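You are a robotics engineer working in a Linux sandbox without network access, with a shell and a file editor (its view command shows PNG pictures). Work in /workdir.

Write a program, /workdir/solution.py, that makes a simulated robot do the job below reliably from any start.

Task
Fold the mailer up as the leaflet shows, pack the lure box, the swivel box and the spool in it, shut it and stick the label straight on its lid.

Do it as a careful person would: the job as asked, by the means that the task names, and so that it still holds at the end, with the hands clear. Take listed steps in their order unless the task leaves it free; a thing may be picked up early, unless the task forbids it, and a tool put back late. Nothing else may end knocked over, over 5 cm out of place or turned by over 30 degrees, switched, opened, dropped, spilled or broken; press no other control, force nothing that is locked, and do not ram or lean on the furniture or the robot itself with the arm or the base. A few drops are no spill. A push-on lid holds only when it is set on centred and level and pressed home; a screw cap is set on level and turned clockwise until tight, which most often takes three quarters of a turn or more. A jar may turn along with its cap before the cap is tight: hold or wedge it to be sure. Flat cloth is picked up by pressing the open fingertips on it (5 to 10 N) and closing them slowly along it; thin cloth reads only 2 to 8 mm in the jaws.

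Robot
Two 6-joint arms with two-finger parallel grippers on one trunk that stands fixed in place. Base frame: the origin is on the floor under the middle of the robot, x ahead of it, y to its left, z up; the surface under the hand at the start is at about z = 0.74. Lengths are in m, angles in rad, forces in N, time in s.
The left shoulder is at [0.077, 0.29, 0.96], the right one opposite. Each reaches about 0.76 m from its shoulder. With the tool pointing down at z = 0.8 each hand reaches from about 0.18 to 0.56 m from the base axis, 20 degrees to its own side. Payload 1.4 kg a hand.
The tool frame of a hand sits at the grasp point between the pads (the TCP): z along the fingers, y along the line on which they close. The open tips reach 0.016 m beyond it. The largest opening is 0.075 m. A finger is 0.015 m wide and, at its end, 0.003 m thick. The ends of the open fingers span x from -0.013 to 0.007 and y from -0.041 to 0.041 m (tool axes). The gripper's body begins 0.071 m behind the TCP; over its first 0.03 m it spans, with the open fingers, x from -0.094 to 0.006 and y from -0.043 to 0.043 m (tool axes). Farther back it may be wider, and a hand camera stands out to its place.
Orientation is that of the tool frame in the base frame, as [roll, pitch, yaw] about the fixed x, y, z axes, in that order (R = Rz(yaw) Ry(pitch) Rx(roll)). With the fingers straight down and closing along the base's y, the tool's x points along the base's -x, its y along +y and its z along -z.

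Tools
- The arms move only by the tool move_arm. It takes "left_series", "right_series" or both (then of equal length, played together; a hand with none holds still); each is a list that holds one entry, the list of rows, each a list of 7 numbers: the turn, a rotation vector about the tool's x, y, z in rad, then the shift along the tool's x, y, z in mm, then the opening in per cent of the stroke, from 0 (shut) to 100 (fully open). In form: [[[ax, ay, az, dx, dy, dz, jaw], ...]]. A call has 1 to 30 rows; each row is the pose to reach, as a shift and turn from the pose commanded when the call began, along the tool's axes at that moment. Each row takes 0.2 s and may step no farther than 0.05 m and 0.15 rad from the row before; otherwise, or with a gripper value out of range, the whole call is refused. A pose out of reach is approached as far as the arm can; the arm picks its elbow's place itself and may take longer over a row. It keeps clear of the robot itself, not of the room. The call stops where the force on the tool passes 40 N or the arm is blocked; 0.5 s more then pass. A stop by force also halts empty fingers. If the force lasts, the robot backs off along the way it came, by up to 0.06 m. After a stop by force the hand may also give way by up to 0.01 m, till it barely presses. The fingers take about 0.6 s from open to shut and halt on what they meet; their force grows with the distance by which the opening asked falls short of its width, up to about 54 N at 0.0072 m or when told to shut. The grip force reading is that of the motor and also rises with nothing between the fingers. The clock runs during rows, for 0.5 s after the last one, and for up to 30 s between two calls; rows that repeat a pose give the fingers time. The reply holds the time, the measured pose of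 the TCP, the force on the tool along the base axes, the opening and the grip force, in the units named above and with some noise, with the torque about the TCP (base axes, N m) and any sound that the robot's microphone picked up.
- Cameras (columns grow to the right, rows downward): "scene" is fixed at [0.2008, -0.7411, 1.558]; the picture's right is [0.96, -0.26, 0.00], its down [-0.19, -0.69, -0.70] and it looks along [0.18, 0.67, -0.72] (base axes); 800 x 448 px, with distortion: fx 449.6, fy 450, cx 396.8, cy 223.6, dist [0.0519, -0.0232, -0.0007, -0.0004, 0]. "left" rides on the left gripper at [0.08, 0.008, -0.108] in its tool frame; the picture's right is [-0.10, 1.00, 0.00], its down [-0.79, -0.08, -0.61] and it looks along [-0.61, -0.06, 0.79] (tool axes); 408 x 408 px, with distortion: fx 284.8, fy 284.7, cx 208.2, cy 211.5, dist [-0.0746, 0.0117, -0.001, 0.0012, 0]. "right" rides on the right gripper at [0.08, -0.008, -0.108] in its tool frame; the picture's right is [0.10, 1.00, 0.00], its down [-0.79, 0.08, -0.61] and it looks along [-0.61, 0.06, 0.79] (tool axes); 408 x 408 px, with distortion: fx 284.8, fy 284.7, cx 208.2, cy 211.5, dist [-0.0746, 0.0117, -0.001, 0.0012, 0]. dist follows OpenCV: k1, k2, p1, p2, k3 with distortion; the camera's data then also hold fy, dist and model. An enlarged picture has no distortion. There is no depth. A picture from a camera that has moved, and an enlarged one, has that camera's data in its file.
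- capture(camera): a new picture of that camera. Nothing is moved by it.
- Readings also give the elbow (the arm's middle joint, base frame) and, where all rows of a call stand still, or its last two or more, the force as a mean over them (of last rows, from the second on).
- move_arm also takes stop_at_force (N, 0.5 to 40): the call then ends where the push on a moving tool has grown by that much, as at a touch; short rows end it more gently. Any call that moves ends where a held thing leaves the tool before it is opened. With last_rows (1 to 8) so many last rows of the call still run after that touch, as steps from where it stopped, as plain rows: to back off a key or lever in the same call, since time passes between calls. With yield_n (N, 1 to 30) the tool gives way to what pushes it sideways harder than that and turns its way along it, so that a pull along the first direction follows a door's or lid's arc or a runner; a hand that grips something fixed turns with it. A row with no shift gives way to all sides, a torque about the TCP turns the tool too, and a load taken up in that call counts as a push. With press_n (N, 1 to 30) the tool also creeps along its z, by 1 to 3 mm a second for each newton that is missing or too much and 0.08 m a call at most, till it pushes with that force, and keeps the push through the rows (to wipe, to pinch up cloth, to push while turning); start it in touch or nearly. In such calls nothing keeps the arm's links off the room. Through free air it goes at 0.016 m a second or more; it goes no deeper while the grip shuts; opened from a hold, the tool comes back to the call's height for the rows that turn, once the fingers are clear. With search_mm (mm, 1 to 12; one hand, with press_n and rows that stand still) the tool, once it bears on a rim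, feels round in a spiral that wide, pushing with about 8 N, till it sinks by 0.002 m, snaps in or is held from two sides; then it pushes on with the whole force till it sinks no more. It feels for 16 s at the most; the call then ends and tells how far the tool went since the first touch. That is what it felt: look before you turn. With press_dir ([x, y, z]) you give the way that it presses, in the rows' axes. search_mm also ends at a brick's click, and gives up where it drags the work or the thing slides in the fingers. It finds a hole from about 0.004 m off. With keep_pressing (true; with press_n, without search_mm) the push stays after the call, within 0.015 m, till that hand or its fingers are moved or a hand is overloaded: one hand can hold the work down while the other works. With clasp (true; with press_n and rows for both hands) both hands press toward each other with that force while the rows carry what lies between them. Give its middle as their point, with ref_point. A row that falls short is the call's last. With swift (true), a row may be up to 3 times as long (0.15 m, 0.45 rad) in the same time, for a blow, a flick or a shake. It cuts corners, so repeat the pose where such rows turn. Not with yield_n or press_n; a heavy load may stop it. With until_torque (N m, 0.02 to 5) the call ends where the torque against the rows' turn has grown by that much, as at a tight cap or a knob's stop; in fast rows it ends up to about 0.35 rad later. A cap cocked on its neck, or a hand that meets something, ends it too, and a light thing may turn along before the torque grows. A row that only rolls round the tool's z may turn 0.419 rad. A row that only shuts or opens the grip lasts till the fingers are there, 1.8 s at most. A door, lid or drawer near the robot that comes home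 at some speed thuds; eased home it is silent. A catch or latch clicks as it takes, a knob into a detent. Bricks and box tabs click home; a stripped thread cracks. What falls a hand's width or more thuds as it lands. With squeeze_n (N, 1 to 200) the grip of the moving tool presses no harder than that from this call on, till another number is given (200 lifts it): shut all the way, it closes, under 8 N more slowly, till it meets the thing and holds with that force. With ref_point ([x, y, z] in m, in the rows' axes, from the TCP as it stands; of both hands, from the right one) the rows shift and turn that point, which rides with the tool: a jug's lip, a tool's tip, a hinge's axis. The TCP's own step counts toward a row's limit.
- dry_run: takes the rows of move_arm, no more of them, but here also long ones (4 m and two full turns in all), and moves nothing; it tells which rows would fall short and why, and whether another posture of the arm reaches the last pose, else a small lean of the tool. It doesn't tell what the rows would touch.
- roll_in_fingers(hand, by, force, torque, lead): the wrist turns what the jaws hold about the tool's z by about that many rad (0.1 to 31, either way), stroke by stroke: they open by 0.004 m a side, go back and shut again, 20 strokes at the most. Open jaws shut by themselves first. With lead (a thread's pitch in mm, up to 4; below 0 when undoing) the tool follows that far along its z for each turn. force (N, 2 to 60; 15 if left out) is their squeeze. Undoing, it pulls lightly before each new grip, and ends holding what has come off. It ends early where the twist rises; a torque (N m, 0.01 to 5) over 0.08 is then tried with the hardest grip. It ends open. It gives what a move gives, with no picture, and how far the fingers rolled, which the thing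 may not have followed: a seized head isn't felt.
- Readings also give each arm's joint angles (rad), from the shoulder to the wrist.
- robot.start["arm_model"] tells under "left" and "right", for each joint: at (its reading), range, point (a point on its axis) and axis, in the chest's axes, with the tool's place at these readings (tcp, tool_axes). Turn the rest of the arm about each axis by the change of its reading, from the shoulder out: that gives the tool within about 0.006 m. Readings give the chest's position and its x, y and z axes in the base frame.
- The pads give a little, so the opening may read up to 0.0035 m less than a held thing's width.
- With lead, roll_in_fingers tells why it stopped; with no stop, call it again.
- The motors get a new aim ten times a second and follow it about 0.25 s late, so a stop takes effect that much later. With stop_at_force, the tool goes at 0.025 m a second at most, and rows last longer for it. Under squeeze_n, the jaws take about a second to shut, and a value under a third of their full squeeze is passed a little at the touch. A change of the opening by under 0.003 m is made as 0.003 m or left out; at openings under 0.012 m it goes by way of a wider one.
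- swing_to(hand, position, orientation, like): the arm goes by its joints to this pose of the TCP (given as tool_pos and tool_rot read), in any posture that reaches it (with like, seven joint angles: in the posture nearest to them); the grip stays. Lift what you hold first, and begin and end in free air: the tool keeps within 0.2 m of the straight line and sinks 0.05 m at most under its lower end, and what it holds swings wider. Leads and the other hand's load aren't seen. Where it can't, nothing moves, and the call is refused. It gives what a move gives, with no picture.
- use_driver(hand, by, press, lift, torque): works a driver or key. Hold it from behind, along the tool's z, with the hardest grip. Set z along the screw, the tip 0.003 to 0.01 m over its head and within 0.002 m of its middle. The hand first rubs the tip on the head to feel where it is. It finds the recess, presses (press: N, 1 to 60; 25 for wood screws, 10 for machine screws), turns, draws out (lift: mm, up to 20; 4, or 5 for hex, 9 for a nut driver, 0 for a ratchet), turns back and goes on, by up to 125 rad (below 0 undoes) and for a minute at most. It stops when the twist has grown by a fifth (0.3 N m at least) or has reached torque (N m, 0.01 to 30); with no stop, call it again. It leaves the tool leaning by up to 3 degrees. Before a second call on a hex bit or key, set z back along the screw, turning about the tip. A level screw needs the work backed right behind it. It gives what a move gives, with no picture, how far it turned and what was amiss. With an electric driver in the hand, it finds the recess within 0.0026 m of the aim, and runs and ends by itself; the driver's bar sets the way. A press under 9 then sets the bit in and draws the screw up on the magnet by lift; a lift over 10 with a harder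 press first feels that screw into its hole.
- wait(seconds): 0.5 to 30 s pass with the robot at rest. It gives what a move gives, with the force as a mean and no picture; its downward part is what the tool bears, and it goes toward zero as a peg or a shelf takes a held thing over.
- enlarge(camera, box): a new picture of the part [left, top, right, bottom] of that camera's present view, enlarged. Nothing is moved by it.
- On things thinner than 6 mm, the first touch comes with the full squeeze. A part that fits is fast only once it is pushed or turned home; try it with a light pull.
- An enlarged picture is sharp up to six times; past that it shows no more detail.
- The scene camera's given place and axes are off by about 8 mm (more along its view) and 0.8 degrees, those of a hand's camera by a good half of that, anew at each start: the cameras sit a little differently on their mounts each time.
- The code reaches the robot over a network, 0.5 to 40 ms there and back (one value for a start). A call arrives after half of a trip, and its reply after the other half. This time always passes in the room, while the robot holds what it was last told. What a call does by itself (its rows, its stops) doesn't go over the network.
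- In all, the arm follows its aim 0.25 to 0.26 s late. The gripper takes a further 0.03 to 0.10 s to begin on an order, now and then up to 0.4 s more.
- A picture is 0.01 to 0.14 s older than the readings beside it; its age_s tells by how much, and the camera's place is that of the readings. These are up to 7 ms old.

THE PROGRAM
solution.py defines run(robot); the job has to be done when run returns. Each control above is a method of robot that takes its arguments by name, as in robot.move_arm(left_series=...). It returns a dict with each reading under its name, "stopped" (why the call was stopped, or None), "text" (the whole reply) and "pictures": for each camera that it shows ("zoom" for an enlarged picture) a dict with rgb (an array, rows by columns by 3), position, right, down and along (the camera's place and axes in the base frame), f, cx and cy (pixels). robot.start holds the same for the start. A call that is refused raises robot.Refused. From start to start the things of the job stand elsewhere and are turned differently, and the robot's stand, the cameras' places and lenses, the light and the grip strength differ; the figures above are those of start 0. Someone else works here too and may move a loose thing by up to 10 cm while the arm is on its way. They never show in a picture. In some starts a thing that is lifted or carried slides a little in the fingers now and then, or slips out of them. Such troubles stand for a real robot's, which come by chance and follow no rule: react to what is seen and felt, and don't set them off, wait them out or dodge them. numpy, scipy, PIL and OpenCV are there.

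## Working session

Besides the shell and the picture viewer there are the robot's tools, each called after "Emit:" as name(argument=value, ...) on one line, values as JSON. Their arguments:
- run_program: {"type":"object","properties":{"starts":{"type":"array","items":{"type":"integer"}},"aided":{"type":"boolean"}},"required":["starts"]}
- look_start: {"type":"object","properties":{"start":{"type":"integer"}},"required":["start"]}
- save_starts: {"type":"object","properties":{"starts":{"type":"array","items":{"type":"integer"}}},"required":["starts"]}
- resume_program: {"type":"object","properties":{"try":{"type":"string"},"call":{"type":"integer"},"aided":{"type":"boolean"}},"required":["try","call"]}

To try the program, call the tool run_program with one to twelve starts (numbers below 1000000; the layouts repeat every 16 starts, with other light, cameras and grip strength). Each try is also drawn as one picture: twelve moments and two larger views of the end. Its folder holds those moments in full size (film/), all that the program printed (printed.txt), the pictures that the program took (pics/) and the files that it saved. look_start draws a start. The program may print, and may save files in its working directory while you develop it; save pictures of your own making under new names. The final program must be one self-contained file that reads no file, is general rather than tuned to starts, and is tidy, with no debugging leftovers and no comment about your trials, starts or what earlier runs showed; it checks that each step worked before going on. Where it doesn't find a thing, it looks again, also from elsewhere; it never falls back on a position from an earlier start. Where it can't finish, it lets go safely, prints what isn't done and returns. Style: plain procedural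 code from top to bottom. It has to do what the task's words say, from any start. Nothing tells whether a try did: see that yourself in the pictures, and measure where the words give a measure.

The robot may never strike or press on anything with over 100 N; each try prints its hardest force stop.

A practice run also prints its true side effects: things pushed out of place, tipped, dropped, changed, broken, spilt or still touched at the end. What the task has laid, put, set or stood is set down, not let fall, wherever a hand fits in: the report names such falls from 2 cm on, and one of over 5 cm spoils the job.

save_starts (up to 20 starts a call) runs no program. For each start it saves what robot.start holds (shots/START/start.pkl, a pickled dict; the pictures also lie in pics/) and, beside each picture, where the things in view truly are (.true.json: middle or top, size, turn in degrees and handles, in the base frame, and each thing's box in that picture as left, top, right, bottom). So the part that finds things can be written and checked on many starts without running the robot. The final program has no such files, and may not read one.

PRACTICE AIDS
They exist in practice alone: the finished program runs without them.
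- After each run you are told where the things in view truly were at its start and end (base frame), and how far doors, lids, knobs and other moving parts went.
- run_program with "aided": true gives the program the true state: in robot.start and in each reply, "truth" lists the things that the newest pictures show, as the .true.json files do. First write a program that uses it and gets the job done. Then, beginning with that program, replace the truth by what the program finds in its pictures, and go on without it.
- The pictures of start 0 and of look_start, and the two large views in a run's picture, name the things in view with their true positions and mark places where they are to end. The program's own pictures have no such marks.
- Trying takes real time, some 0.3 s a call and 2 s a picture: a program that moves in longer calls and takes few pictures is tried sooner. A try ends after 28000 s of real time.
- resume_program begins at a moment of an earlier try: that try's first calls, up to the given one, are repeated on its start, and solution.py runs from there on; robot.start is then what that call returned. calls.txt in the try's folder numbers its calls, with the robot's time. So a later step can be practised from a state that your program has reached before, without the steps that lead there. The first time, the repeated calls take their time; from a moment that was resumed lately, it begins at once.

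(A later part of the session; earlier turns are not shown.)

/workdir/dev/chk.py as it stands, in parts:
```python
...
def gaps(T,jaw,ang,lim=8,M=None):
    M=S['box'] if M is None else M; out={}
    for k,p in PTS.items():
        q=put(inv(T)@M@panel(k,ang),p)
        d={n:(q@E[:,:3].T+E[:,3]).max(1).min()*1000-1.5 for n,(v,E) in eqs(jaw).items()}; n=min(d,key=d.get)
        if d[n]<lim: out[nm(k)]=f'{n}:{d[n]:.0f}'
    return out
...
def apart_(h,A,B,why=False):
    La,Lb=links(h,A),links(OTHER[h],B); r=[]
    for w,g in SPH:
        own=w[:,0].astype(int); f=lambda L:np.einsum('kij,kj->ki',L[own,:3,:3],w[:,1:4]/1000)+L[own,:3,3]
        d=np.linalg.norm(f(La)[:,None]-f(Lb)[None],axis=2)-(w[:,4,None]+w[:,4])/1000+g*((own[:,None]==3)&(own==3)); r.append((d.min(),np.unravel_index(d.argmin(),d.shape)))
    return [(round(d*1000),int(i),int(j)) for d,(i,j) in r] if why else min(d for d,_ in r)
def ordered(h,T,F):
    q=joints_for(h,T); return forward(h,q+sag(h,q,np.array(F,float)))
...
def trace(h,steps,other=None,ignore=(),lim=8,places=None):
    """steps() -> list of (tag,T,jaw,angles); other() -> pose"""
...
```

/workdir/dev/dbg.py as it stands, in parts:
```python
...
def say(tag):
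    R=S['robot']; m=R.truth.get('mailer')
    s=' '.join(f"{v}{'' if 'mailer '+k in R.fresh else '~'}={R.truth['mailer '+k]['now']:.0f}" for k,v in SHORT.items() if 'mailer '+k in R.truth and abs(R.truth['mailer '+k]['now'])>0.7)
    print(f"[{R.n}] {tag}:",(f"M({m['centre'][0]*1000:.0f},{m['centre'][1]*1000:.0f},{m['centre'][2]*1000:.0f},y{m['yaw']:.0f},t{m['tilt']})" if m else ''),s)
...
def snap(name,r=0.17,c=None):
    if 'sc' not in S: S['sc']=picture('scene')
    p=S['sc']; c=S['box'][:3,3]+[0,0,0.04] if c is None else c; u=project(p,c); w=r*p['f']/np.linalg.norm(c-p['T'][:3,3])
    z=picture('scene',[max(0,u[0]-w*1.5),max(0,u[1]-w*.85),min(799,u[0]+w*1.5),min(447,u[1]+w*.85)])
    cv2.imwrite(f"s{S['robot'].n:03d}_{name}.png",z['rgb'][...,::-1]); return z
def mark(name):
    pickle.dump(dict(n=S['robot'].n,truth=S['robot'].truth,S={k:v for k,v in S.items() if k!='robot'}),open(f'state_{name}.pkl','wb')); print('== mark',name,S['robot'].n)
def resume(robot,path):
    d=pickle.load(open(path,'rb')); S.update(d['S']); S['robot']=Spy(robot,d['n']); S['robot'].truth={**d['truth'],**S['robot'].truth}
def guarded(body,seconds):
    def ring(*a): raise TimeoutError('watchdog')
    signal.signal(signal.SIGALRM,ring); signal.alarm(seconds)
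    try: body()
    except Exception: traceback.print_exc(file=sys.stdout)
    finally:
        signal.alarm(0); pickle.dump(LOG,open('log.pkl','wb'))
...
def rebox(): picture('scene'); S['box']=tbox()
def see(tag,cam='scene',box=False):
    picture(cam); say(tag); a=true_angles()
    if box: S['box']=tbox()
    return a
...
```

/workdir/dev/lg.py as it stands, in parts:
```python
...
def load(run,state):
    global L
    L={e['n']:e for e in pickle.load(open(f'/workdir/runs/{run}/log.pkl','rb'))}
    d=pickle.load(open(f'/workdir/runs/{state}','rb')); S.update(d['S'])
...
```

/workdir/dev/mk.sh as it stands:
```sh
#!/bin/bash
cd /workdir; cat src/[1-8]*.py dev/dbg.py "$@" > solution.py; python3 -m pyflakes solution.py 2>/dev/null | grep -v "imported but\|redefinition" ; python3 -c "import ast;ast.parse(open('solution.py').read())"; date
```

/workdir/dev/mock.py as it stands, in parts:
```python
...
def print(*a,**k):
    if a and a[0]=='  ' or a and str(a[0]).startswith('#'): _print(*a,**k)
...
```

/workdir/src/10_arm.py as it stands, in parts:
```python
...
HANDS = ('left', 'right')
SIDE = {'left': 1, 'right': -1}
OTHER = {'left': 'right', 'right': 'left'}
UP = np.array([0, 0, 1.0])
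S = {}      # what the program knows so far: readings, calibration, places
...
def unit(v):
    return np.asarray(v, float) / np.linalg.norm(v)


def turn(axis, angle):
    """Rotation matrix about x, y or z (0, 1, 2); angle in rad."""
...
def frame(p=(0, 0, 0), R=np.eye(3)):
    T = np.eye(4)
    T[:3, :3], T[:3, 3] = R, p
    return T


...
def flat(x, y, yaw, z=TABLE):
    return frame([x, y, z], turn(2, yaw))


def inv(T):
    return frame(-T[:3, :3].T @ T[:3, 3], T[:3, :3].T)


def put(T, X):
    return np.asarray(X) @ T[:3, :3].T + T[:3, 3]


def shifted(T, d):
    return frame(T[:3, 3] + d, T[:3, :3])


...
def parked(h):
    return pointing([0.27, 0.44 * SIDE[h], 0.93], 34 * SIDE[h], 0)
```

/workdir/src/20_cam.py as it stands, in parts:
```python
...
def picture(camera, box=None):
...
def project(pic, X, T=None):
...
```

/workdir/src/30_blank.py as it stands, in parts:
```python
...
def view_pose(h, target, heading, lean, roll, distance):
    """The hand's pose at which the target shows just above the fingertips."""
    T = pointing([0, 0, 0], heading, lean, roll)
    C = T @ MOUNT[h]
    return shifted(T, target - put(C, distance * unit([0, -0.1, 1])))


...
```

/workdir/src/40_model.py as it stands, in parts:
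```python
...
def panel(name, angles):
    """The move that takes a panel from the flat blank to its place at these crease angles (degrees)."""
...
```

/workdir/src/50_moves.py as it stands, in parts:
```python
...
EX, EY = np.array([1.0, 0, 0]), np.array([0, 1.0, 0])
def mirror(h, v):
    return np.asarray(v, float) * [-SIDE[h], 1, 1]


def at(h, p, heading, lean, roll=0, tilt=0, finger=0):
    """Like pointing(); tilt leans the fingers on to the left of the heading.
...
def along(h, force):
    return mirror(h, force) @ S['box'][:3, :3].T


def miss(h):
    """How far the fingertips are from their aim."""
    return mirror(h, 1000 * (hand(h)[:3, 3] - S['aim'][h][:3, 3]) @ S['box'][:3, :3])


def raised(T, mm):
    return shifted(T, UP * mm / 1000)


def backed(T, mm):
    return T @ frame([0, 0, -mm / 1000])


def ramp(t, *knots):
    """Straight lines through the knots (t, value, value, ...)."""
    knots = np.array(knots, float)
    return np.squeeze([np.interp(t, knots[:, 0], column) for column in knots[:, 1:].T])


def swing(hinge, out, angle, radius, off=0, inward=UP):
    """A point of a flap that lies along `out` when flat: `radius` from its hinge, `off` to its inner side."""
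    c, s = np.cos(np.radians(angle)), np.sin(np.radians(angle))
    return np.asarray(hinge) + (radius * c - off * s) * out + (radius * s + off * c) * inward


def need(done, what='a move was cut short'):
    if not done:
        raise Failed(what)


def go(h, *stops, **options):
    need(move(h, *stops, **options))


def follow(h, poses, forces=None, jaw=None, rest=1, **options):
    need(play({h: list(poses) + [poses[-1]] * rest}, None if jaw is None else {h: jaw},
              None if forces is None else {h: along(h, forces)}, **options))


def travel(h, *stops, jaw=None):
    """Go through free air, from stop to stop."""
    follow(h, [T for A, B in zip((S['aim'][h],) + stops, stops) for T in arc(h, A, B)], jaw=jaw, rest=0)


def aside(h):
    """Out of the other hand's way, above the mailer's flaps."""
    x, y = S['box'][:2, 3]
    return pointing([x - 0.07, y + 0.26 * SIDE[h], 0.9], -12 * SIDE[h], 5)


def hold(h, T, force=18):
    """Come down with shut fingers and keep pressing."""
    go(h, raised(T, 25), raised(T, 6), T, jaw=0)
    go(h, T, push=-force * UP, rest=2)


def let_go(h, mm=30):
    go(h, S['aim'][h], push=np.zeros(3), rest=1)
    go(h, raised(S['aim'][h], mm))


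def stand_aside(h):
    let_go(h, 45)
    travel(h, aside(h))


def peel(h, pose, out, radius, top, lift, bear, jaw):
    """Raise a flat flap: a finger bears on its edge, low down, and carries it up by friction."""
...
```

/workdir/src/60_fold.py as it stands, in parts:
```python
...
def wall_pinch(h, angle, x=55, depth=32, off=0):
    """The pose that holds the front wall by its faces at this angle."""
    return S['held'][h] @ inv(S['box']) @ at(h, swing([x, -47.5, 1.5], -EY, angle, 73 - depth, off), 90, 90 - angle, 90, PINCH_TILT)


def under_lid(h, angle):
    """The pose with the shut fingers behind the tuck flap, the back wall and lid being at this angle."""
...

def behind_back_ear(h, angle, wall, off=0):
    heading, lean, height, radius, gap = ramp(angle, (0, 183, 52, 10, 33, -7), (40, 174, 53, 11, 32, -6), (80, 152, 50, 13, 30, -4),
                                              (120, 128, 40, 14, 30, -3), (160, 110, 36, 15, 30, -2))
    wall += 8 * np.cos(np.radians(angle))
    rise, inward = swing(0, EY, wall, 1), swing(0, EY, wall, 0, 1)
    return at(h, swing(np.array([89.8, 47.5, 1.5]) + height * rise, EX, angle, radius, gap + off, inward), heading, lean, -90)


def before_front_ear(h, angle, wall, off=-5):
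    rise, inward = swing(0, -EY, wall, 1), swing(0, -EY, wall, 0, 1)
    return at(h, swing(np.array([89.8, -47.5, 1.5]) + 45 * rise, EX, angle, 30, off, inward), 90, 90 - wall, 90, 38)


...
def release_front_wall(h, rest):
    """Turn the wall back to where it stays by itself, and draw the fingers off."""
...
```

View /workdir/v/m.png

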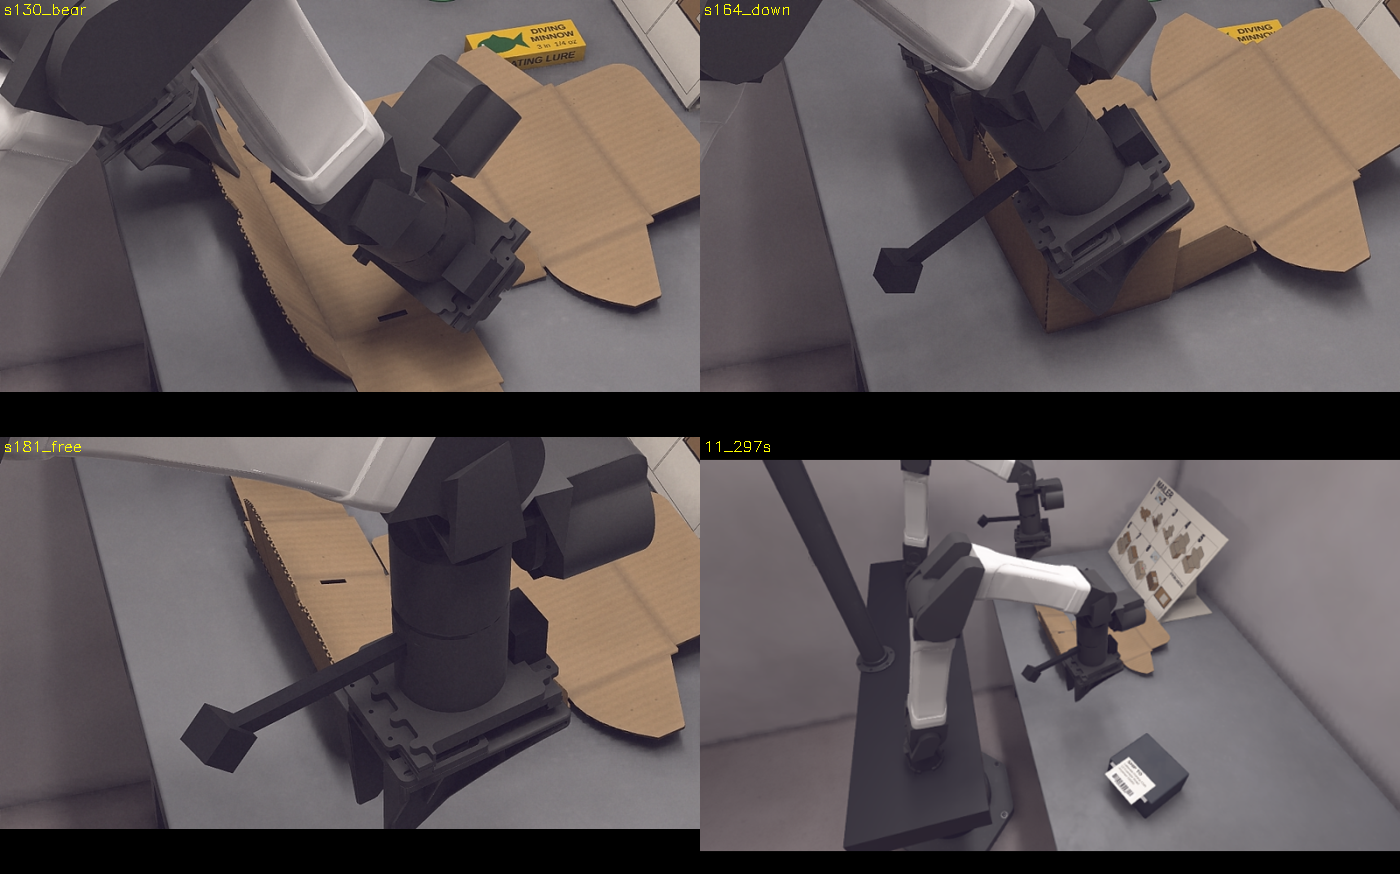

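```bash
cd /workdir; python3 - <<'E'
import pickle,collections
L=pickle.load(open('/workdir/runs/040_start0/log.pkl','rb'))
c=collections.defaultdict(list)
for e in L:
    for l in e['r']['text'].split('\n'): c[l.split(':')[0][:40]].append(e['n'])
print({k:(len(v),v[0]) for k,v in c.items()})
print([k for k in L[-10]['r']])
E
cat > dev/e24.py <<'E'
def look(h,p,heading,lean,roll,d,name):
    T=view_pose(h,put(S['box'],np.array(p)/1000),heading,lean,roll,d); travel(h,T); go(h,T,rest=1)
    pic=picture(h); say(name); u=project(pic,put(S['box'],np.array(p)/1000)); w=70*0.3/d*1.3
    z=picture(h,[max(0,u[0]-w),max(0,u[1]-w),min(407,u[0]+w),min(407,u[1]+w)]); cv2.imwrite(f'l_{name}.png',z['rgb'][...,::-1])
def run(robot):
    def body():
        resume(robot,'/workdir/runs/040_start0/state_R.pkl'); h='right'
        S['jaw'][h]=100
        look(h,[88,0,40],90,10,0,0.2,'a')
        look(h,[88,0,40],0,5,0,0.2,'b')
        travel(h,aside(h))
        T=at(h,[89.8,0,77],180,10,-90,-20)
        travel(h,raised(T,40),jaw=0); go(h,raised(T,8),T,step=0.005)
        for f in (5,10,15,22):
            go(h,T,push=-f*UP,rest=2); see(f'press{f}',h); print(miss(h),[l for l in S['reply']['text'].split('\n') if 'ound' in l or 'click' in l])
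        let_go(h); see('after',h)
        release_front_wall('left',80); travel('left',aside('left')); see('free','left'); see('free')
    guarded(body,300)
E
dev/mk.sh dev/e24.py
```

```text
{'time': (32, 125), 'left_tool_pos': (32, 125), 'left_tool_rot': (32, 125), 'left_contact_force': (32, 125), 'left_wrist_torque': (32, 125), 'left_grip_width': (32, 125), 'left_grip_force': (32, 125), 'left_joint angles': (32, 125), 'left_elbow': (32, 125), 'right_tool_pos': (32, 125), 'right_tool_rot': (32, 125), 'right_contact_force': (32, 125), 'right_wrist_torque': (32, 125), 'right_grip_width': (32, 125), 'right_grip_force': (32, 125), 'right_joint angles': (32, 125), 'right_elbow': (32, 125), "left joints allow a turn about the tool'": (10, 125), 'chest position': (32, 125), 'chest axes': (32, 125), 'right joints allow a turn about the tool': (22, 126), 'taken': (16, 129), '3.81 times; it has an f, cx and cy of it': (9, 130), 'left_mean force': (1, 165), 'right_mean force': (1, 165)}
['stopped', 'text', 'taken', 'truth']
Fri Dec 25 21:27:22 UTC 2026
```

Emit:
resume_program(try="040_start0", call=173, aided=true)

```text
start 0: the program ran to its end; ended at 320 s after 29 calls; force stops 0; side effects: none; picture: runs/041_start0/film.png
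truly, at the start (base frame, m): mailer middle [0.403, -0.021, 0.741], turned -100.0 degrees; lure box middle [0.64, 0.154, 0.748], turned 14.0 degrees; mailer inside top [0.407, -0.022, 0.743], turned -100.0 degrees; swivel box middle [0.357, 0.381, 0.748], turned -87.0 degrees; spool middle [0.608, 0.283, 0.748], turned -90.0 degrees; label middle [0.443, -0.424, 0.815], turned -69.0 degrees; mailer left front ear middle [0.34, 0.102, 0.741], turned to -0.0 degrees (shut 90.0, open 0.0); mailer right front ear middle [0.303, -0.116, 0.741], turned to -0.0 degrees (shut 90.0, open 0.0); mailer front wall middle [0.32, -0.007, 0.741], turned to -0.0 degrees (shut 90.0, open 0.0); mailer left outer wall middle [0.425, 0.107, 0.741], turned to -0.0 degrees (shut 90.0, open 0.0); mailer left wall top middle [0.432, 0.147, 0.741], turned to 0.0 degrees (shut 90.0, open 0.0); mailer left inner wall middle [0.438, 0.185, 0.741], turned to 0.0 degrees (shut 90.0, open 0.0); mailer right outer wall middle [0.381, -0.149, 0.741], turned to -0.0 degrees (shut 90.0, open 0.0); mailer right wall top middle [0.374, -0.188, 0.741], turned to 0.0 degrees (shut 90.0, open 0.0); mailer right inner wall middle [0.368, -0.227, 0.741], turned to 0.0 degrees (shut 90.0, open 0.0); mailer left back ear middle [0.503, 0.074, 0.741], turned to 0.0 degrees (shut 90.0, open 0.0)
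truly, at the end (base frame, m): mailer middle [0.436, 0.004, 0.753], turned -83.0 degrees; lure box middle [0.645, 0.169, 0.748], turned -1.0 degrees; mailer inside top [0.441, 0.004, 0.753], turned -83.0 degrees; swivel box middle [0.357, 0.381, 0.748], turned -87.0 degrees; spool middle [0.608, 0.283, 0.748], turned -90.0 degrees; label middle [0.443, -0.424, 0.815], turned -69.0 degrees; mailer right wall top middle [0.464, -0.084, 0.823], turned to 94.7 degrees (shut 90.0, open 0.0); mailer right front ear middle [0.429, -0.088, 0.793], turned to 89.4 degrees (shut 90.0, open 0.0); mailer right inner wall middle [0.455, -0.081, 0.788], turned to 84.7 degrees (shut 90.0, open 0.0); mailer right outer wall middle [0.456, -0.088, 0.788], turned to 89.6 degrees (shut 90.0, open 0.0); mailer front wall middle [0.398, -0.001, 0.799], turned to 88.8 degrees (shut 90.0, open 0.0); mailer right back ear middle [0.526, -0.077, 0.764], turned to 89.1 degrees (shut 90.0, open 0.0); mailer back wall middle [0.519, 0.013, 0.744], turned to 17.0 degrees (shut 90.0, open 0.0); mailer left inner wall middle [0.412, 0.211, 0.755], turned to 0.9 degrees (shut 90.0, open 0.0); mailer left wall top middle [0.416, 0.172, 0.753], turned to 1.1 degrees (shut 90.0, open 0.0); mailer left front ear middle [0.385, 0.109, 0.798], turned to 0.0 degrees (shut 90.0, open 0.0)
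truly, parts that move: mailer left front ear turns from 90 (shut) to 0 (open) degrees: -0 at the start, -0 to 0.1 on the way, 0 at the end; mailer right front ear turns from 90 (shut) to 0 (open) degrees: -0 at the start, -0 to 167.2 on the way, 89.4 at the end; mailer front wall turns from 90 (shut) to 0 (open) degrees: -0 at the start, -0 to 90.9 on the way, 88.8 at the end; mailer left outer wall turns from 90 (shut) to 0 (open) degrees: -0 at the start, -0 to 3.3 on the way, 0.3 at the end; mailer left wall top turns from 90 (shut) to 0 (open) degrees: 0 at the start, 0 to 2 on the way, 1.1 at the end; mailer left inner wall turns from 90 (shut) to 0 (open) degrees: 0 at the start, 0 to 0.9 on the way, 0.9 at the end; mailer right outer wall turns from 90 (shut) to 0 (open) degrees: -0 at the start, -0 to 90.3 on the way, 89.6 at the end; mailer right wall top turns from 90 (shut) to 0 (open) degrees: 0 at the start, 0 to 96.7 on the way, 94.7 at the end
[176] a: M(445,8,741,y-84,t0) F=89 B=17 Lid~=8 lbe=1 lT=1 lI=1 lW~=1 rfe=89 rbe=89 rO=90 rT=77 rI=103
[180] b: M(445,8,741,y-84,t0) F=89 B=17 Lid~=8 lbe=1 lT=1 lI=1 lW~=1 rfe=89 rbe=89 rO=90 rT=77 rI=102
  ! 185 None ['heard: click']
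[186] press5: M(445,7,741,y-84,t0) F=89 B=17 Lid~=8 lbe=1 lT=1 lI~=1 lW~=1 rfe=89 rbe=89 rO=90 rT=80 rI=99
[-1.6 -1.6  1.1] ['heard: click']
[188] press10: M(445,7,741,y-84,t0) F=89 B=17 Lid~=8 lbe=1 lT=1 lI~=1 lW~=1 rfe=89 rbe=89 rO=90 rT=82 rI=98
[-1.3 -2.5 -0.1] []
[190] press15: M(445,7,741,y-84,t0) F=89 B=17 Lid~=8 lbe=1 lT=1 lI~=1 lW~=1 rfe=89 rbe=89 rO=90 rT=86 rI=93
[-1.5 -3.6 -1.7] []
[192] press22: M(445,7,741,y-84,t0) F=89 B=17 Lid~=8 lbe=1 lT=1 lI~=1 lW~=1 rfe=89 rbe=89 rO=90 rT=95 rI=85
[-0.7 -6.6 -5. ] []
[195] after: M(445,7,741,y-84,t0) F=89 B=17 Lid~=8 lbe=1 lT=1 lI~=1 lW~=1 rfe=89 rbe=89 rO=90 rT=95 rI=85
[201] free: M(436,4,753,y-83,t13) F=89 B=17 Lid~=8 lbe~=1 lT=1 lI=1 lW~=1 rfe=89 rbe=89 rO=90 rT=95 rI=85
[202] free: M(436,4,753,y-83,t13) F=89 B=17 Lid~=8 lbe~=1 lT=1 lI=1 lW~=1 rfe=89 rbe=89 rO=90 rT=95 rI=85
```

```bash
cd /workdir; cat > dev/e24.py <<'E'
def run(robot):
    def body():
        resume(robot,'/workdir/runs/040_start0/state_R.pkl'); h='right'
        travel(h,aside(h))
        T=at(h,[89.8,0,77],180,10,-90,-20)
        travel(h,raised(T,40),jaw=0); go(h,raised(T,8),T,step=0.005)
        go(h,T,push=-6*UP,rest=2); see(f'press',h); let_go(h); mark('click')
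        T = under_lid(h, 17); travel(h, raised(backed(T, 70), 60)); go(h, backed(T, 30), T, step=0.01)
        for a,b in ((17,60),(60,80),(80,92),(92,104),(104,116)):
            follow(h,[under_lid(h,t) for t in np.arange(a,b+.1,4)],swing(0,EY,b,0,1.7)); picture('left'); see(f'to{b}'); print(miss(h))
        follow(h,[under_lid(h,t) for t in np.arange(112,70,-5)],[0,0,0]); go(h,backed(S['aim'][h],50)); see('back'); travel(h,aside(h)); mark('up')
        release_front_wall('left',80); travel('left',aside('left')); see('free','left'); see('free')
    guarded(body,300)
E
dev/mk.sh dev/e24.py
```

```text
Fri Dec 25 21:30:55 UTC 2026
```

Emit:
resume_program(try="040_start0", call=173, aided=true)

```text
start 0: the program ran to its end; ended at 329 s after 35 calls; force stops 0; side effects: none; picture: runs/042_start0/film.png
truly, at the start (base frame, m): mailer middle [0.403, -0.021, 0.741], turned -100.0 degrees; lure box middle [0.64, 0.154, 0.748], turned 14.0 degrees; mailer inside top [0.407, -0.022, 0.743], turned -100.0 degrees; swivel box middle [0.357, 0.381, 0.748], turned -87.0 degrees; spool middle [0.608, 0.283, 0.748], turned -90.0 degrees; label middle [0.443, -0.424, 0.815], turned -69.0 degrees; mailer left front ear middle [0.34, 0.102, 0.741], turned to -0.0 degrees (shut 90.0, open 0.0); mailer right front ear middle [0.303, -0.116, 0.741], turned to -0.0 degrees (shut 90.0, open 0.0); mailer front wall middle [0.32, -0.007, 0.741], turned to -0.0 degrees (shut 90.0, open 0.0); mailer left outer wall middle [0.425, 0.107, 0.741], turned to -0.0 degrees (shut 90.0, open 0.0); mailer left wall top middle [0.432, 0.147, 0.741], turned to 0.0 degrees (shut 90.0, open 0.0); mailer left inner wall middle [0.438, 0.185, 0.741], turned to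 0.0 degrees (shut 90.0, open 0.0); mailer right outer wall middle [0.381, -0.149, 0.741], turned to -0.0 degrees (shut 90.0, open 0.0); mailer right wall top middle [0.374, -0.188, 0.741], turned to 0.0 degrees (shut 90.0, open 0.0); mailer right inner wall middle [0.368, -0.227, 0.741], turned to 0.0 degrees (shut 90.0, open 0.0); mailer left back ear middle [0.503, 0.074, 0.741], turned to 0.0 degrees (shut 90.0, open 0.0)
truly, at the end (base frame, m): mailer middle [0.44, 0.003, 0.741], turned -84.0 degrees; lure box middle [0.645, 0.169, 0.748], turned -1.0 degrees; mailer inside top [0.444, 0.003, 0.743], turned -84.0 degrees; swivel box middle [0.357, 0.381, 0.748], turned -87.0 degrees; label middle [0.443, -0.424, 0.815], turned -69.0 degrees; mailer left lid wing middle [0.472, 0.115, 0.858], turned to 1.2 degrees (shut 90.0, open 0.0); mailer left inner wall middle [0.419, 0.21, 0.744], turned to 0.9 degrees (shut 90.0, open 0.0); mailer left wall top middle [0.423, 0.172, 0.742], turned to 1.1 degrees (shut 90.0, open 0.0); mailer right lid wing middle [0.494, -0.101, 0.859], turned to 0.1 degrees (shut 90.0, open 0.0); mailer left front ear middle [0.381, 0.108, 0.776], turned to 0.0 degrees (shut 90.0, open 0.0); mailer right wall top middle [0.449, -0.087, 0.815], turned to 80.6 degrees (shut 90.0, open 0.0); mailer right front ear middle [0.422, -0.09, 0.777], turned to 89.4 degrees (shut 90.0, open 0.0); mailer left outer wall middle [0.427, 0.132, 0.742], turned to 0.4 degrees (shut 90.0, open 0.0); mailer left back ear middle [0.476, 0.118, 0.776], turned to 1.3 degrees (shut 90.0, open 0.0); mailer right outer wall middle [0.45, -0.09, 0.778], turned to 89.7 degrees (shut 90.0, open 0.0); mailer right inner wall middle [0.449, -0.083, 0.78], turned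 to 98.8 degrees (shut 90.0, open 0.0)
truly, parts that move: mailer left front ear turns from 90 (shut) to 0 (open) degrees: -0 at the start, -0 to -0 on the way, 0 at the end; mailer right front ear turns from 90 (shut) to 0 (open) degrees: -0 at the start, -0 to 89.4 on the way, 89.4 at the end; mailer front wall turns from 90 (shut) to 0 (open) degrees: -0 at the start, -0 to 91 on the way, 88.3 at the end; mailer left outer wall turns from 90 (shut) to 0 (open) degrees: -0 at the start, -0 to 1 on the way, 0.4 at the end; mailer left wall top turns from 90 (shut) to 0 (open) degrees: 0 at the start, 0 to 1.2 on the way, 1.1 at the end; mailer left inner wall turns from 90 (shut) to 0 (open) degrees: 0 at the start, 0 to 0.9 on the way, 0.9 at the end; mailer right outer wall turns from 90 (shut) to 0 (open) degrees: -0 at the start, -0 to 89.8 on the way, 89.7 at the end; mailer right wall top turns from 90 (shut) to 0 (open) degrees: 0 at the start, 0 to 80.6 on the way, 80.6 at the end
  ! 177 None ['heard: click']
[178] press: M(445,8,741,y-84,t0) F=89 B=17 Lid~=9 lbe=1 lT=1 lI~=1 lW~=1 rfe=89 rbe=89 rO=90 rT=80 rI=99
== mark click 180
[185] to60: M(444,7,742,y-84,t1) F=90 B=52 Lid=11 lbe=1 lT=1 lI~=1 lW~=1 rfe~=89 rbe=89 rO~=90 rT~=80 rI~=99
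[-0.8 -1.1  2.1]
[188] to80: M(444,7,743,y-84,t1) F=91 B=73 Lid=14 lbe=1 lT=1 lI~=1 lW~=1 rfe~=89 rbe~=89 rO~=90 rT=80 rI~=99
[1.2 2.5 4.2]
[191] to92: M(444,7,743,y-84,t2) F=91 B=77 Lid=21 Tuck=-2 lbe=1 lT=1 lI~=1 lW=1 rfe~=89 rbe~=89 rO~=90 rT=80 rI~=99
[ 1.9 10.2 -0.1]
[194] to104: M(438,2,741,y-88,t0) F=89 B=90 Lid=8 Tuck=-6 lbe=1 lT=1 lI~=1 lW=1 rfe~=89 rbe~=89 rO~=90 rT=81 rI~=99
[ 9.2 26.   5.4]
[197] to116: M(434,0,741,y-90,t0) F=88 B=90 Lid=8 Tuck=-3 lbe=1 lT=1 lI~=1 lW=1 rfe~=89 rbe~=89 rO~=90 rT=81 rI~=99
[11.9 55.  18.8]
[200] back: M(441,4,742,y-86,t0) F=88 B=89 Lid=7 Tuck=-2 lbe=1 lT=1 lI~=1 lW=1 rfe~=89 rbe~=89 rO~=90 rT~=81 rI~=99
== mark up 201
[207] free: M(440,3,741,y-84,t0) F~=88 B~=89 Lid~=7 Tuck~=-2 lbe=1 lT=1 lI=1 lW=1 rfe=89 rbe~=89 rO=90 rT=81 rI~=99
[208] free: M(440,3,741,y-84,t0) F~=88 B~=89 Lid~=7 Tuck~=-2 lbe=1 lT=1 lI=1 lW=1 rfe=89 rbe~=89 rO=90 rT=81 rI~=99
```

```bash
cd /workdir
python3 - <<'E'
p='src/60_fold.py'; s=open(p).read()
a=s.index("def behind_back_ear"); b=s.index("def before_front_ear")
s=s[:a]+'''def behind_back_ear(h, angle, wall, off=0):
    heading, lean, gap = ramp(angle, (0, 176, 50, -9), (40, 170, 48, -6), (80, 160, 42, -4), (125, 150, 32, -3))
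    wall += 11 * np.cos(np.radians(angle))
    rise, inward = swing(0, EY, wall, 1), swing(0, EY, wall, 0, 1)
    return at(h, swing(np.array([89.8, 47.5, 1.5]) + 24 * rise, EX, angle, 31, gap + off, inward), heading, lean, -90)


'''+s[b:]
open(p,'w').write(s)
E
python3 - <<'E'
exec(open('/workdir/dev/chk.py').read())
PLACES=((0.42,0.04),(0.46,0.03),(0.44,-0.01))
def wp(a): S['held']={'left':S['box']}; return ordered('left',wall_pinch('left',a),[0,0,-13])
for W in (38,):
  trace('right',lambda:[('pre',behind_back_ear('right',0,W-11,-3),0,{'front':82,'back':W})]+[(f'e{e}',behind_back_ear('right',e,W),0,{'front':82,'back':W+11*np.cos(np.radians(e)),('back ear',1):e}) for e in (0,20,40,60,80,100,125)],lambda:wp(82),lim=18)
print('V')
def vp(angle): return at('left', swing([34, 47.5, 0], -EY, angle, 168), 90, 10, 90, finger=37.5)
for y in (88,100,108):
 for a in (70,80,88):
  S['box']=flat(.44,.03,-np.pi/2); M=S['box']@inv(panel('back',{'back':a})); H=at('right',[42,y,2],178,45)
  print(y,a,gaps(H,0,{'back':a},20,M),gaps(vp(a),100,{'back':a},12,M),round(1000*apart_('left',ordered('left',vp(a),[2,0,-3]),ordered('right',H,[0,0,-18]))))
E
```

```text
pre room(34, 3) ap99 x382 z20 q[24 42 20] back_ear+1=f+1:-4 outer+1=f-1:15
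e0 room(36, 3) ap99 x378 z27 q[24 42 20] back_ear+1=f+1:-4 outer+1=f-1:13 wing+1=body:12
e20 room(40, 5) ap99 x363 z36 q[19 44 25] back_ear+1=f+1:-4 outer+1=f-1:13
e40 room(42, 5) ap99 x349 z44 q[13 46 29] back_ear+1=f+1:-2 wing+1=F+1:16
e60 room(47, 5) ap99 x337 z52 q[ 9 51 37] back_ear+1=f+1:-1
e80 room(52, 5) ap99 x329 z57 q[ 6 57 44] back_ear+1=f+1:-0
e100 room(58, 5) ap99 x329 z60 q[ 8 63 49] back_ear+1=f+1:-0
e125 room(60, 3) ap99 x334 z58 q[13 71 56] back_ear+1=f+1:-0
V
88 70 {'floor': 'body:12', 'back': 'f+1:-2', 'outer+1': 'body:9', 'top+1': 'cam:12', 'inner+1': 'cam:10'} {'front': 'f-1:-1'} 40
88 80 {'floor': 'body:4', 'front': 'body:10', 'back': 'f+1:-2', 'front_ear+1': 'body:9', 'outer+1': 'body:2', 'top+1': 'cam:11', 'inner+1': 'cam:9'} {'front': 'f-1:-1'} 40
88 88 {'floor': 'body:-4', 'front': 'body:-3', 'back': 'f+1:-2', 'front_ear+1': 'body:-4', 'outer+1': 'body:-5', 'top+1': 'cam:10', 'inner+1': 'cam:9'} {'front': 'f-1:-1'} 47
100 70 {'floor': 'body:20', 'back': 'f+1:-2', 'lid': 'f-1:15', 'outer+1': 'body:17'} {'front': 'f-1:-1'} 44
100 80 {'floor': 'body:14', 'back': 'f+1:-2', 'lid': 'f-1:15', 'outer+1': 'body:12'} {'front': 'f-1:-1'} 41
100 88 {'floor': 'body:7', 'front': 'body:9', 'back': 'f+1:-2', 'lid': 'f-1:15', 'front_ear+1': 'body:7', 'outer+1': 'body:6', 'inner+1': 'cam:20'} {'front': 'f-1:-1'} 45
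108 70 {'back': 'f+1:-2', 'lid': 'f-1:7'} {'front': 'f-1:-1'} 46
108 80 {'back': 'f+1:-2', 'lid': 'f-1:7', 'outer+1': 'body:18'} {'front': 'f-1:-1'} 42
108 88 {'floor': 'body:15', 'front': 'body:17', 'back': 'f+1:-2', 'lid': 'f-1:7', 'front_ear+1': 'body:15', 'outer+1': 'body:14'} {'front': 'f-1:-1'} 45
```

```bash
cd /workdir; cp src/60_fold.py dev/old_60_fold.py; cat > src/60_fold.py <<'E'


# ---------------------------------------------------------------- folding the mailer up

PINCH_X, PINCH_TILT, PINCH_PRESS = 45, 33, 13
# Rolling a side over: on_side's figures from row to row.
ROLL = [(0, 13, 5, 73, 26, 0, 14, 15, 0), (4, 32, 12, 73, 26, 0, 16, 18, 0), (9, 60, 13, 73, 26, 0, 16, 26, 0),
        (12, 75, 14, 50, 0, 0, 12, 30, -4), (16, 91, 15, 50, 0, 0, 8, 33, -4), (22, 91, 45, 48, 0, 62, 0, 33, -4),
        (27, 91, 75, 48, 0, 62, 0, 30, -3), (31, 91, 100, 48, 0, 60, 0, 30, -2), (37, 91, 135, 48, 0, 47, 0, 30, -2),
        (43, 91, 165, 50, 0, 25, 0, 30, -2), (47, 90, 180, 50, 0, 10, 0, 30, -1.5)]


def lead(slope):
    """The angle at which a hand takes the front wall when that slopes by this angle."""
    return slope + ramp(slope, (30, 18), (55, 0))


def fork(h, slope, floor, radius, off, opening):
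    """The pose with the outer fingertip `off` mm from the front wall, which slopes by one angle, the floor by the other."""
    foot = swing([PINCH_X, 47.5, 1.5], -EY, floor, 95)
    return at(h, swing(foot, -EY, slope, radius, off), 90, 90 - lead(slope), 90, PINCH_TILT, 0.375 * opening)


def wall_pinch(h, angle):
    """The pose at which the hand that has taken the front wall holds it at this angle."""
    T = at(h, swing([PINCH_X, -47.5, 1.5], -EY, angle, 41), 90, 90 - angle, 90, PINCH_TILT)
    return S['held'][h] @ inv(S['box']) @ T


def under_lid(h, angle):
    """The pose with the shut fingers behind the tuck flap, the back wall and lid being at this angle."""
    yaw, dip, roll, radius, reach = ramp(angle, (15, 30, 36, 0, 190, 16), (40, 18, 25, 0, 190, 16), (60, 3, 15, 0, 190, 16),
                                         (75, -8, 8, 0, 190, 20), (90, -15, 0, 8, 190, 24), (110, -16, -10, 25, 186, 28))
    yaw, dip, s = np.radians(yaw), np.radians(dip), -SIDE[h]
    z = mirror(h, [-np.cos(dip) * np.cos(yaw), np.cos(dip) * np.sin(yaw), -np.sin(dip)])
    x = s * unit(np.cross(UP, z))
    tip = mirror(h, [77.4, 47.5 + radius, 0]) + reach * z
    tip[2] = min(tip[2], 0) - 4 if dip > 0 else -5
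    return S['box'] @ panel('back', {'back': angle}) @ frame(tip / 1000, np.c_[x, np.cross(z, x), z] @ turn(2, s * np.radians(roll)))


def behind_back_ear(h, angle, wall, off=0):
    heading, lean, gap = ramp(angle, (0, 171, 50, -9), (40, 168, 48, -6), (80, 160, 42, -4), (125, 150, 32, -3))
    wall += 11 * np.cos(np.radians(angle))
    rise, inward = swing(0, EY, wall, 1), swing(0, EY, wall, 0, 1)
    return at(h, swing(np.array([89.8, 47.5, 1.5]) + 24 * rise, EX, angle, 31, gap + off, inward), heading, lean, -90)


def before_front_ear(h, angle, wall, off=-5):
    rise, inward = swing(0, -EY, wall, 1), swing(0, -EY, wall, 0, 1)
    return at(h, swing(np.array([89.8, -47.5, 1.5]) + 45 * rise, EX, angle, 30, off, inward), 90, 90 - wall, 90, 38)


def on_side(h, outer, inner, radius, depth, width, lean, tilt, off):
    """The pose with the inner finger, `depth` from its tip, on the inner wall's outside, `radius` from its crease."""
    apex = swing(swing([93.2, -0.3 * depth, 1.5], EX, outer, 73.2), EX, outer + inner / 2, 6.7)
    T = at(h, swing(apex, EX, outer + inner, radius, off), 180, lean, -90, -tilt, width / 2 + 0.23 * depth)
    return backed(T, -depth)


def tip_up_front():
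    """Bend the flat blank at the back wall's foot, so that the front wall stays up in the air."""
    holder = at('right', [42, 102, 2], 178, 45)
    travel('right', raised(holder, 40), jaw=0)
    hold('right', holder)

    def pose(angle, beyond=0):
        return at('left', swing([34, 47.5, 0], -EY, angle, 168 + beyond), 90, 10, 90, finger=37.5)

    for attempt in range(3):
        carried = peel('left', pose, -EY, 168, 80, 1.9, 6, 100)
        see('V')
        follow('left', [pose(a) for a in range(74, 30, -5)] + [shifted(pose(32, 18), along('left', [0.02, 0, 0.02]))], [0, 0, 0])
        if carried:
            break


def take_front_wall(h, slope, floor=0):
    """Fork the front wall's edge and shut the fingers on it."""
    below, opening = (-22, 80) if floor else (-20, 55)
    ready = fork(h, slope, floor, 94, below - 2, opening)
    travel(h, raised(ready, 45), jaw=opening)
    go(h, ready, step=0.012, rest=1)
    go(h, fork(h, slope, floor, 41, below, opening), step=0.012, rest=1)
    openings = [j for j in (65, 50, 35, 22, 0, 0, 0, 0) if j < opening]
    follow(h, [fork(h, slope, floor, 41, ramp(j, (0, -1), (35, -14), (opening, below)), j) for j in openings], jaw=openings)
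    need(S['reply'][h + '_grip_width'] > 0.0008, 'the fingers missed the front wall')
    S['wall'], S['held'][h] = lead(slope), S['box']


def turn_front_wall(h, angle):
    angles = np.linspace(S['wall'], angle, int(abs(angle - S['wall']) / 4) + 3)[1:]
    follow(h, [wall_pinch(h, t) for t in angles], [0, 0, -PINCH_PRESS])
    S['wall'] = angle


def release_front_wall(h):
    follow(h, [S['aim'][h]] * 5, [[0, 0, -4], [0, 0, 0]], jaw=[0, 0, 20, 35, 45])
    go(h, backed(S['aim'][h], 55), raised(backed(S['aim'][h], 55), 30), step=0.015)
    travel(h, aside(h))


def hand_over(h):
    """This hand takes the front wall from the other one."""
    take_front_wall(h, S['wall'])
    turn_front_wall(h, S['wall'])
    release_front_wall(OTHER[h])


def fold_back_ear(h, wall):
    T = at(h, [122, 47.5 + 22 / np.tan(np.radians(wall)), 6], 171, 50, -90)
    before = shifted(T, along(h, 0.034 * EX))
    travel(h, raised(before, 50) @ frame([0, 0, -0.02]), jaw=0)
    go(h, before, step=0.015, rest=1)
    go(h, T, step=0.008)
    angles = np.arange(0, 126, 7)
    inward = swing(0, EY, wall, 0, 1)
    follow(h, [behind_back_ear(h, e, wall) for e in angles], [swing(0, EX, e, 0, ramp(e, (0, 0.5), (20, 3.4)), inward) for e in angles])
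    see('back ear top', h)
    follow(h, [behind_back_ear(h, e, wall, -5) for e in range(114, 50, -12)], [0, 0, 0])
    go(h, backed(S['aim'][h], 60))


def fold_front_ear(h, wall):
    T = before_front_ear(h, 0, wall, -16)
    travel(h, raised(backed(S['aim'][h], 30), 30), backed(T, 70), jaw=0)
    go(h, T, step=0.012)
    angles = np.arange(0, 176, 8)
    inward = swing(0, -EY, wall, 0, 1)
    follow(h, [before_front_ear(h, e, wall) for e in angles], [swing(0, EX, e, 0, ramp(e, (0, 0.5), (20, 3.7)), inward) for e in angles])
    see('front ear top', h)
    follow(h, [before_front_ear(h, e, wall, -10) for e in range(165, 70, -12)], [0, 0, 0])
    go(h, raised(backed(S['aim'][h], 40), 40))


def rock(h, start, end):
    """Tip the mailer, held by its front wall, so that the flap on its far side comes off the table."""
    pivot = S['held'][h] @ frame(mirror(h, [0.0932, 0, 0]))
    held = inv(pivot) @ wall_pinch(h, S['wall'])
    follow(h, [pivot @ frame(R=turn(1, -SIDE[h] * np.radians(a))) @ held for a in np.linspace(start, end, 6)[1:]],
           [0, 0, -1 if end else -PINCH_PRESS], rest=2)


def roll_side(h):
    """Raise the side flap, roll its inner wall over the ears and squeeze the walls together."""
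    T = on_side(h, *ramp(0, *ROLL))
    before = shifted(T, along(h, 0.018 * EX))
    travel(h, raised(before, 60), jaw=0)
    rock(OTHER[h], 0, 7)
    go(h, before, step=0.015, rest=1)
    go(h, T, step=0.004, push=along(h, -2 * EX), rest=2)
    rock(OTHER[h], 7, 0); see('scooped')
    path = [ramp(t, *ROLL) for t in range(1, 48)]
    forces = [swing(0, EX, p[0] + p[1], -ramp(t, (5, 2), (12, 0)), ramp(t, (0, 1.3), (16, 1.5), (19, 3.5), (39, 3.5), (47, 1)))
              for t, p in enumerate(path, 1)]
    follow(h, [on_side(h, *p) for p in path], forces, [p[4] / 0.75 for p in path] + [0], rest=4)
    see('squeezed', h); print(S['reply'][h+'_grip_width'])
    go(h, S['aim'][h], push=np.zeros(3), jaw=40, rest=3)
    go(h, raised(backed(S['aim'][h], 40), 35))


def press_side(h, force):
    """Press on top of the rolled side, so that its tab goes home. True if that clicked."""
    T = at(h, [89.8, 0, 77], 180, 10, -90, -20)
    travel(h, raised(T, 25), jaw=0)
    go(h, raised(T, 8), T, step=0.005)
    go(h, T, push=-force * UP, rest=2)
    clicked = 'click' in S['reply']['text']
    see('pressed', h)
    let_go(h)
    return clicked


def raise_back_wall(h, start):
    T = under_lid(h, start - 3)
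    travel(h, raised(backed(T, 70), 60), jaw=0)
    go(h, backed(T, 35), T, step=0.012)
    angles = np.arange(start, 103, 4)
    follow(h, [under_lid(h, t) for t in angles], [swing(0, EY, t, 0, ramp(t, (start, 0), (80, 1.7))) for t in angles])
    see('back top'); print(miss(h))
    follow(h, [under_lid(h, t) for t in np.arange(98, 75, -5)], [0, 0, 0])
    go(h, backed(S['aim'][h], 50))
E
cat > dev/e25.py <<'E'
def run(robot):
    def body():
        resume(robot,'/workdir/runs/026_start0/state_std.pkl'); rebox(); S['held']={}
        for h in HANDS: travel(h,aside(h))
        tip_up_front(); a=see('V',box=True)['back']; need(a>20); mark('V')
        take_front_wall('left',a,a); stand_aside('right')
        go('left',wall_pinch('left',S['wall']),push=-6*UP,step=0.008,rest=1); turn_front_wall('left',82); B=see('82',box=True)['back']; mark('P')
        fold_back_ear('right',B); see('be',box=True); fold_front_ear('right',82); see('ears',box=True); mark('E1')
        hand_over('right'); B=see('handed',box=True)['back']; mark('H1')
        fold_back_ear('left',B); see('be',box=True); fold_front_ear('left',82); turn_front_wall('right',90); see('ears',box=True); mark('E2')
        roll_side('left'); print(press_side('left',8)); see('left',box=True); mark('R1')
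        hand_over('left'); see('handed',box=True); mark('H2')
        roll_side('right'); B=see('right',box=True)['back']; mark('R2')
        raise_back_wall('right',B); see('up',box=True); mark('U')
        travel('right',aside('right')); print(press_side('right',17)); travel('right',aside('right')); release_front_wall('left'); see('free',box=True); print(press_side('left',17))
        for h in HANDS: travel(h,parked(h))
        see('done',box=True); snap('done'); mark('F')
    guarded(body,1200)
E
dev/mk.sh dev/e25.py
```

```text
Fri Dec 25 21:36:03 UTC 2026
```

Emit:
resume_program(try="026_start0", call=43, aided=true)

```text
start 0: the program ran to its end; ended at 259 s after 90 calls; force stops 0; side effects: tackle mailer front is still touched; tackle mailer left side is still touched; tackle mailer left inner is still touched; picture: runs/043_start0/film.png
truly, at the start (base frame, m): mailer middle [0.403, -0.021, 0.741], turned -100.0 degrees; lure box middle [0.64, 0.154, 0.748], turned 14.0 degrees; mailer inside top [0.407, -0.022, 0.743], turned -100.0 degrees; swivel box middle [0.357, 0.381, 0.748], turned -87.0 degrees; spool middle [0.608, 0.283, 0.748], turned -90.0 degrees; label middle [0.443, -0.424, 0.815], turned -69.0 degrees; mailer left front ear middle [0.34, 0.102, 0.741], turned to -0.0 degrees (shut 90.0, open 0.0); mailer right front ear middle [0.303, -0.116, 0.741], turned to -0.0 degrees (shut 90.0, open 0.0); mailer front wall middle [0.32, -0.007, 0.741], turned to -0.0 degrees (shut 90.0, open 0.0); mailer left outer wall middle [0.425, 0.107, 0.741], turned to -0.0 degrees (shut 90.0, open 0.0); mailer left wall top middle [0.432, 0.147, 0.741], turned to 0.0 degrees (shut 90.0, open 0.0); mailer left inner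 wall middle [0.438, 0.185, 0.741], turned to 0.0 degrees (shut 90.0, open 0.0); mailer right outer wall middle [0.381, -0.149, 0.741], turned to -0.0 degrees (shut 90.0, open 0.0); mailer right wall top middle [0.374, -0.188, 0.741], turned to 0.0 degrees (shut 90.0, open 0.0); mailer right inner wall middle [0.368, -0.227, 0.741], turned to 0.0 degrees (shut 90.0, open 0.0); mailer left back ear middle [0.503, 0.074, 0.741], turned to 0.0 degrees (shut 90.0, open 0.0)
truly, at the end (base frame, m): mailer middle [0.441, 0.003, 0.742], turned -89.0 degrees; lure box middle [0.645, 0.169, 0.748], turned -1.0 degrees; mailer inside top [0.445, 0.003, 0.743], turned -89.0 degrees; spool middle [0.608, 0.283, 0.748], turned -90.0 degrees; label middle [0.443, -0.424, 0.815], turned -69.0 degrees; mailer left inner wall middle [0.44, 0.089, 0.781], turned to 108.8 degrees (shut 90.0, open 0.0); mailer left outer wall middle [0.44, 0.096, 0.778], turned to 89.9 degrees (shut 90.0, open 0.0); mailer left front ear middle [0.413, 0.092, 0.776], turned to 89.5 degrees (shut 90.0, open 0.0); mailer left wall top middle [0.44, 0.093, 0.816], turned to 69.4 degrees (shut 90.0, open 0.0); mailer right front ear middle [0.416, -0.087, 0.776], turned to 90.8 degrees (shut 90.0, open 0.0); mailer front wall middle [0.394, 0.002, 0.778], turned to 89.9 degrees (shut 90.0, open 0.0); mailer left back ear middle [0.508, 0.094, 0.776], turned to 89.4 degrees (shut 90.0, open 0.0); mailer right outer wall middle [0.444, -0.127, 0.742], turned to 0.6 degrees (shut 90.0, open 0.0); mailer right back ear middle [0.513, -0.094, 0.775], turned to 66.2 degrees (shut 90.0, open 0.0); mailer back wall middle [0.521, 0.004, 0.758], turned to 27.5 degrees (shut 90.0, open 0.0); mailer right wall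 top middle [0.444, -0.167, 0.742], turned to 0.1 degrees (shut 90.0, open 0.0)
truly, parts that move: mailer left front ear turns from 90 (shut) to 0 (open) degrees: -0 at the start, -0 to 164.9 on the way, 89.5 at the end; mailer right front ear turns from 90 (shut) to 0 (open) degrees: -0 at the start, -0 to 167 on the way, 90.8 at the end; mailer front wall turns from 90 (shut) to 0 (open) degrees: -0 at the start, -0.4 to 90.6 on the way, 89.9 at the end; mailer left outer wall turns from 90 (shut) to 0 (open) degrees: -0 at the start, -0 to 90 on the way, 89.9 at the end; mailer left wall top turns from 90 (shut) to 0 (open) degrees: 0 at the start, 0 to 91 on the way, 69.4 at the end; mailer left inner wall turns from 90 (shut) to 0 (open) degrees: 0 at the start, 0 to 110 on the way, 108.8 at the end; mailer right outer wall turns from 90 (shut) to 0 (open) degrees: -0 at the start, -0 to 6 on the way, 0.6 at the end; mailer right wall top turns from 90 (shut) to 0 (open) degrees: 0 at the start, 0 to 0.1 on the way, 0.1 at the end
  bears [0.8 3.1 0.3] [3.1 0.  0.9]
  top [  1.7   5.5 -12.9]
[56] V: M(439,4,744,y-90,t3) B=3
  bears [1.2 5.4 1.1] [5.4 0.  0.7]
  top [ -0.6  -0.5 -10.9]
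[64] V: M(477,5,788,y-90,t77) F=5 B=77
  bears [-1.  12.2  2.3] [12.2  0.   1.1]
  top [ -0.8  -3.6 -15.2]
[72] V: M(479,5,788,y-90,t79) F=4 B=79 lO~=1 rO=1
[74] V: M(449,5,769,y-90,t35) F=1 B=34 lO~=1 rO=1
== mark V 74
[84] 82: M(437,7,741,y-89,t0) F=82 B=32
== mark P 84
[89] back ear top: M(437,7,741,y-89,t0) F=82 B=26 rbe=131
[92] be: M(437,7,741,y-89,t0) F=82 B~=26 rbe=66
[96] front ear top: M(439,8,741,y-89,t0) F=82 B=26 rfe=167 rbe=66
[99] ears: M(439,8,741,y-89,t0) F=82 B=26 rfe=91 rbe=66
== mark E1 99
[108] handed: M(439,8,741,y-89,t0) F=82 B=26 rfe=91 rbe=66
== mark H1 108
[113] back ear top: M(439,8,741,y-89,t0) F=82 B=27 lbe=124 rfe=91 rbe=66
[116] be: M(439,8,741,y-89,t0) F=82 B=27 lbe=63 rfe=91 rbe=66
[120] front ear top: M(442,6,741,y-91,t0) F=82 B=27 lfe=165 lbe=63 rfe=91 rbe=66
[124] ears: M(442,7,741,y-90,t0) F=91 B=27 lfe=90 lbe=63 rfe=91 rbe=66
== mark E2 124
[130] scooped: M(441,2,741,y-89,t0) F=90 B=28 lfe=90 lbe=63 lO=8 lT=6 lI=5 rfe=91 rbe=66
  ! 132 stopped in row 17 (left hand): the held thing left the tool; the commanded pose is now the measured one []
Traceback (most recent call last):
  File "solution.py", line 857, in guarded
    try: body()
         ~~~~^^
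  File "solution.py", line 910, in body
    roll_side('left'); print(press_side('left',8)); see('left',box=True); mark('R1')
    ~~~~~~~~~^^^^^^^^
  File "solution.py", line 789, in roll_side
    follow(h, [on_side(h, *p) for p in path], forces, [p[4] / 0.75 for p in path] + [0], rest=4)
    ~~~~~~^^^^^^^^^^^^^^^^^^^^^^^^^^^^^^^^^^^^^^^^^^^^^^^^^^^^^^^^^^^^^^^^^^^^^^^^^^^^^^^^^^^^^^
  File "solution.py", line 587, in follow
    need(play({h: list(poses) + [poses[-1]] * rest}, None if jaw is None else {h: jaw},
    ~~~~^^^^^^^^^^^^^^^^^^^^^^^^^^^^^^^^^^^^^^^^^^^^^^^^^^^^^^^^^^^^^^^^^^^^^^^^^^^^^^^
  File "solution.py", line 579, in need
    raise Failed(what)
<run_path>.Failed: a move was cut short
```

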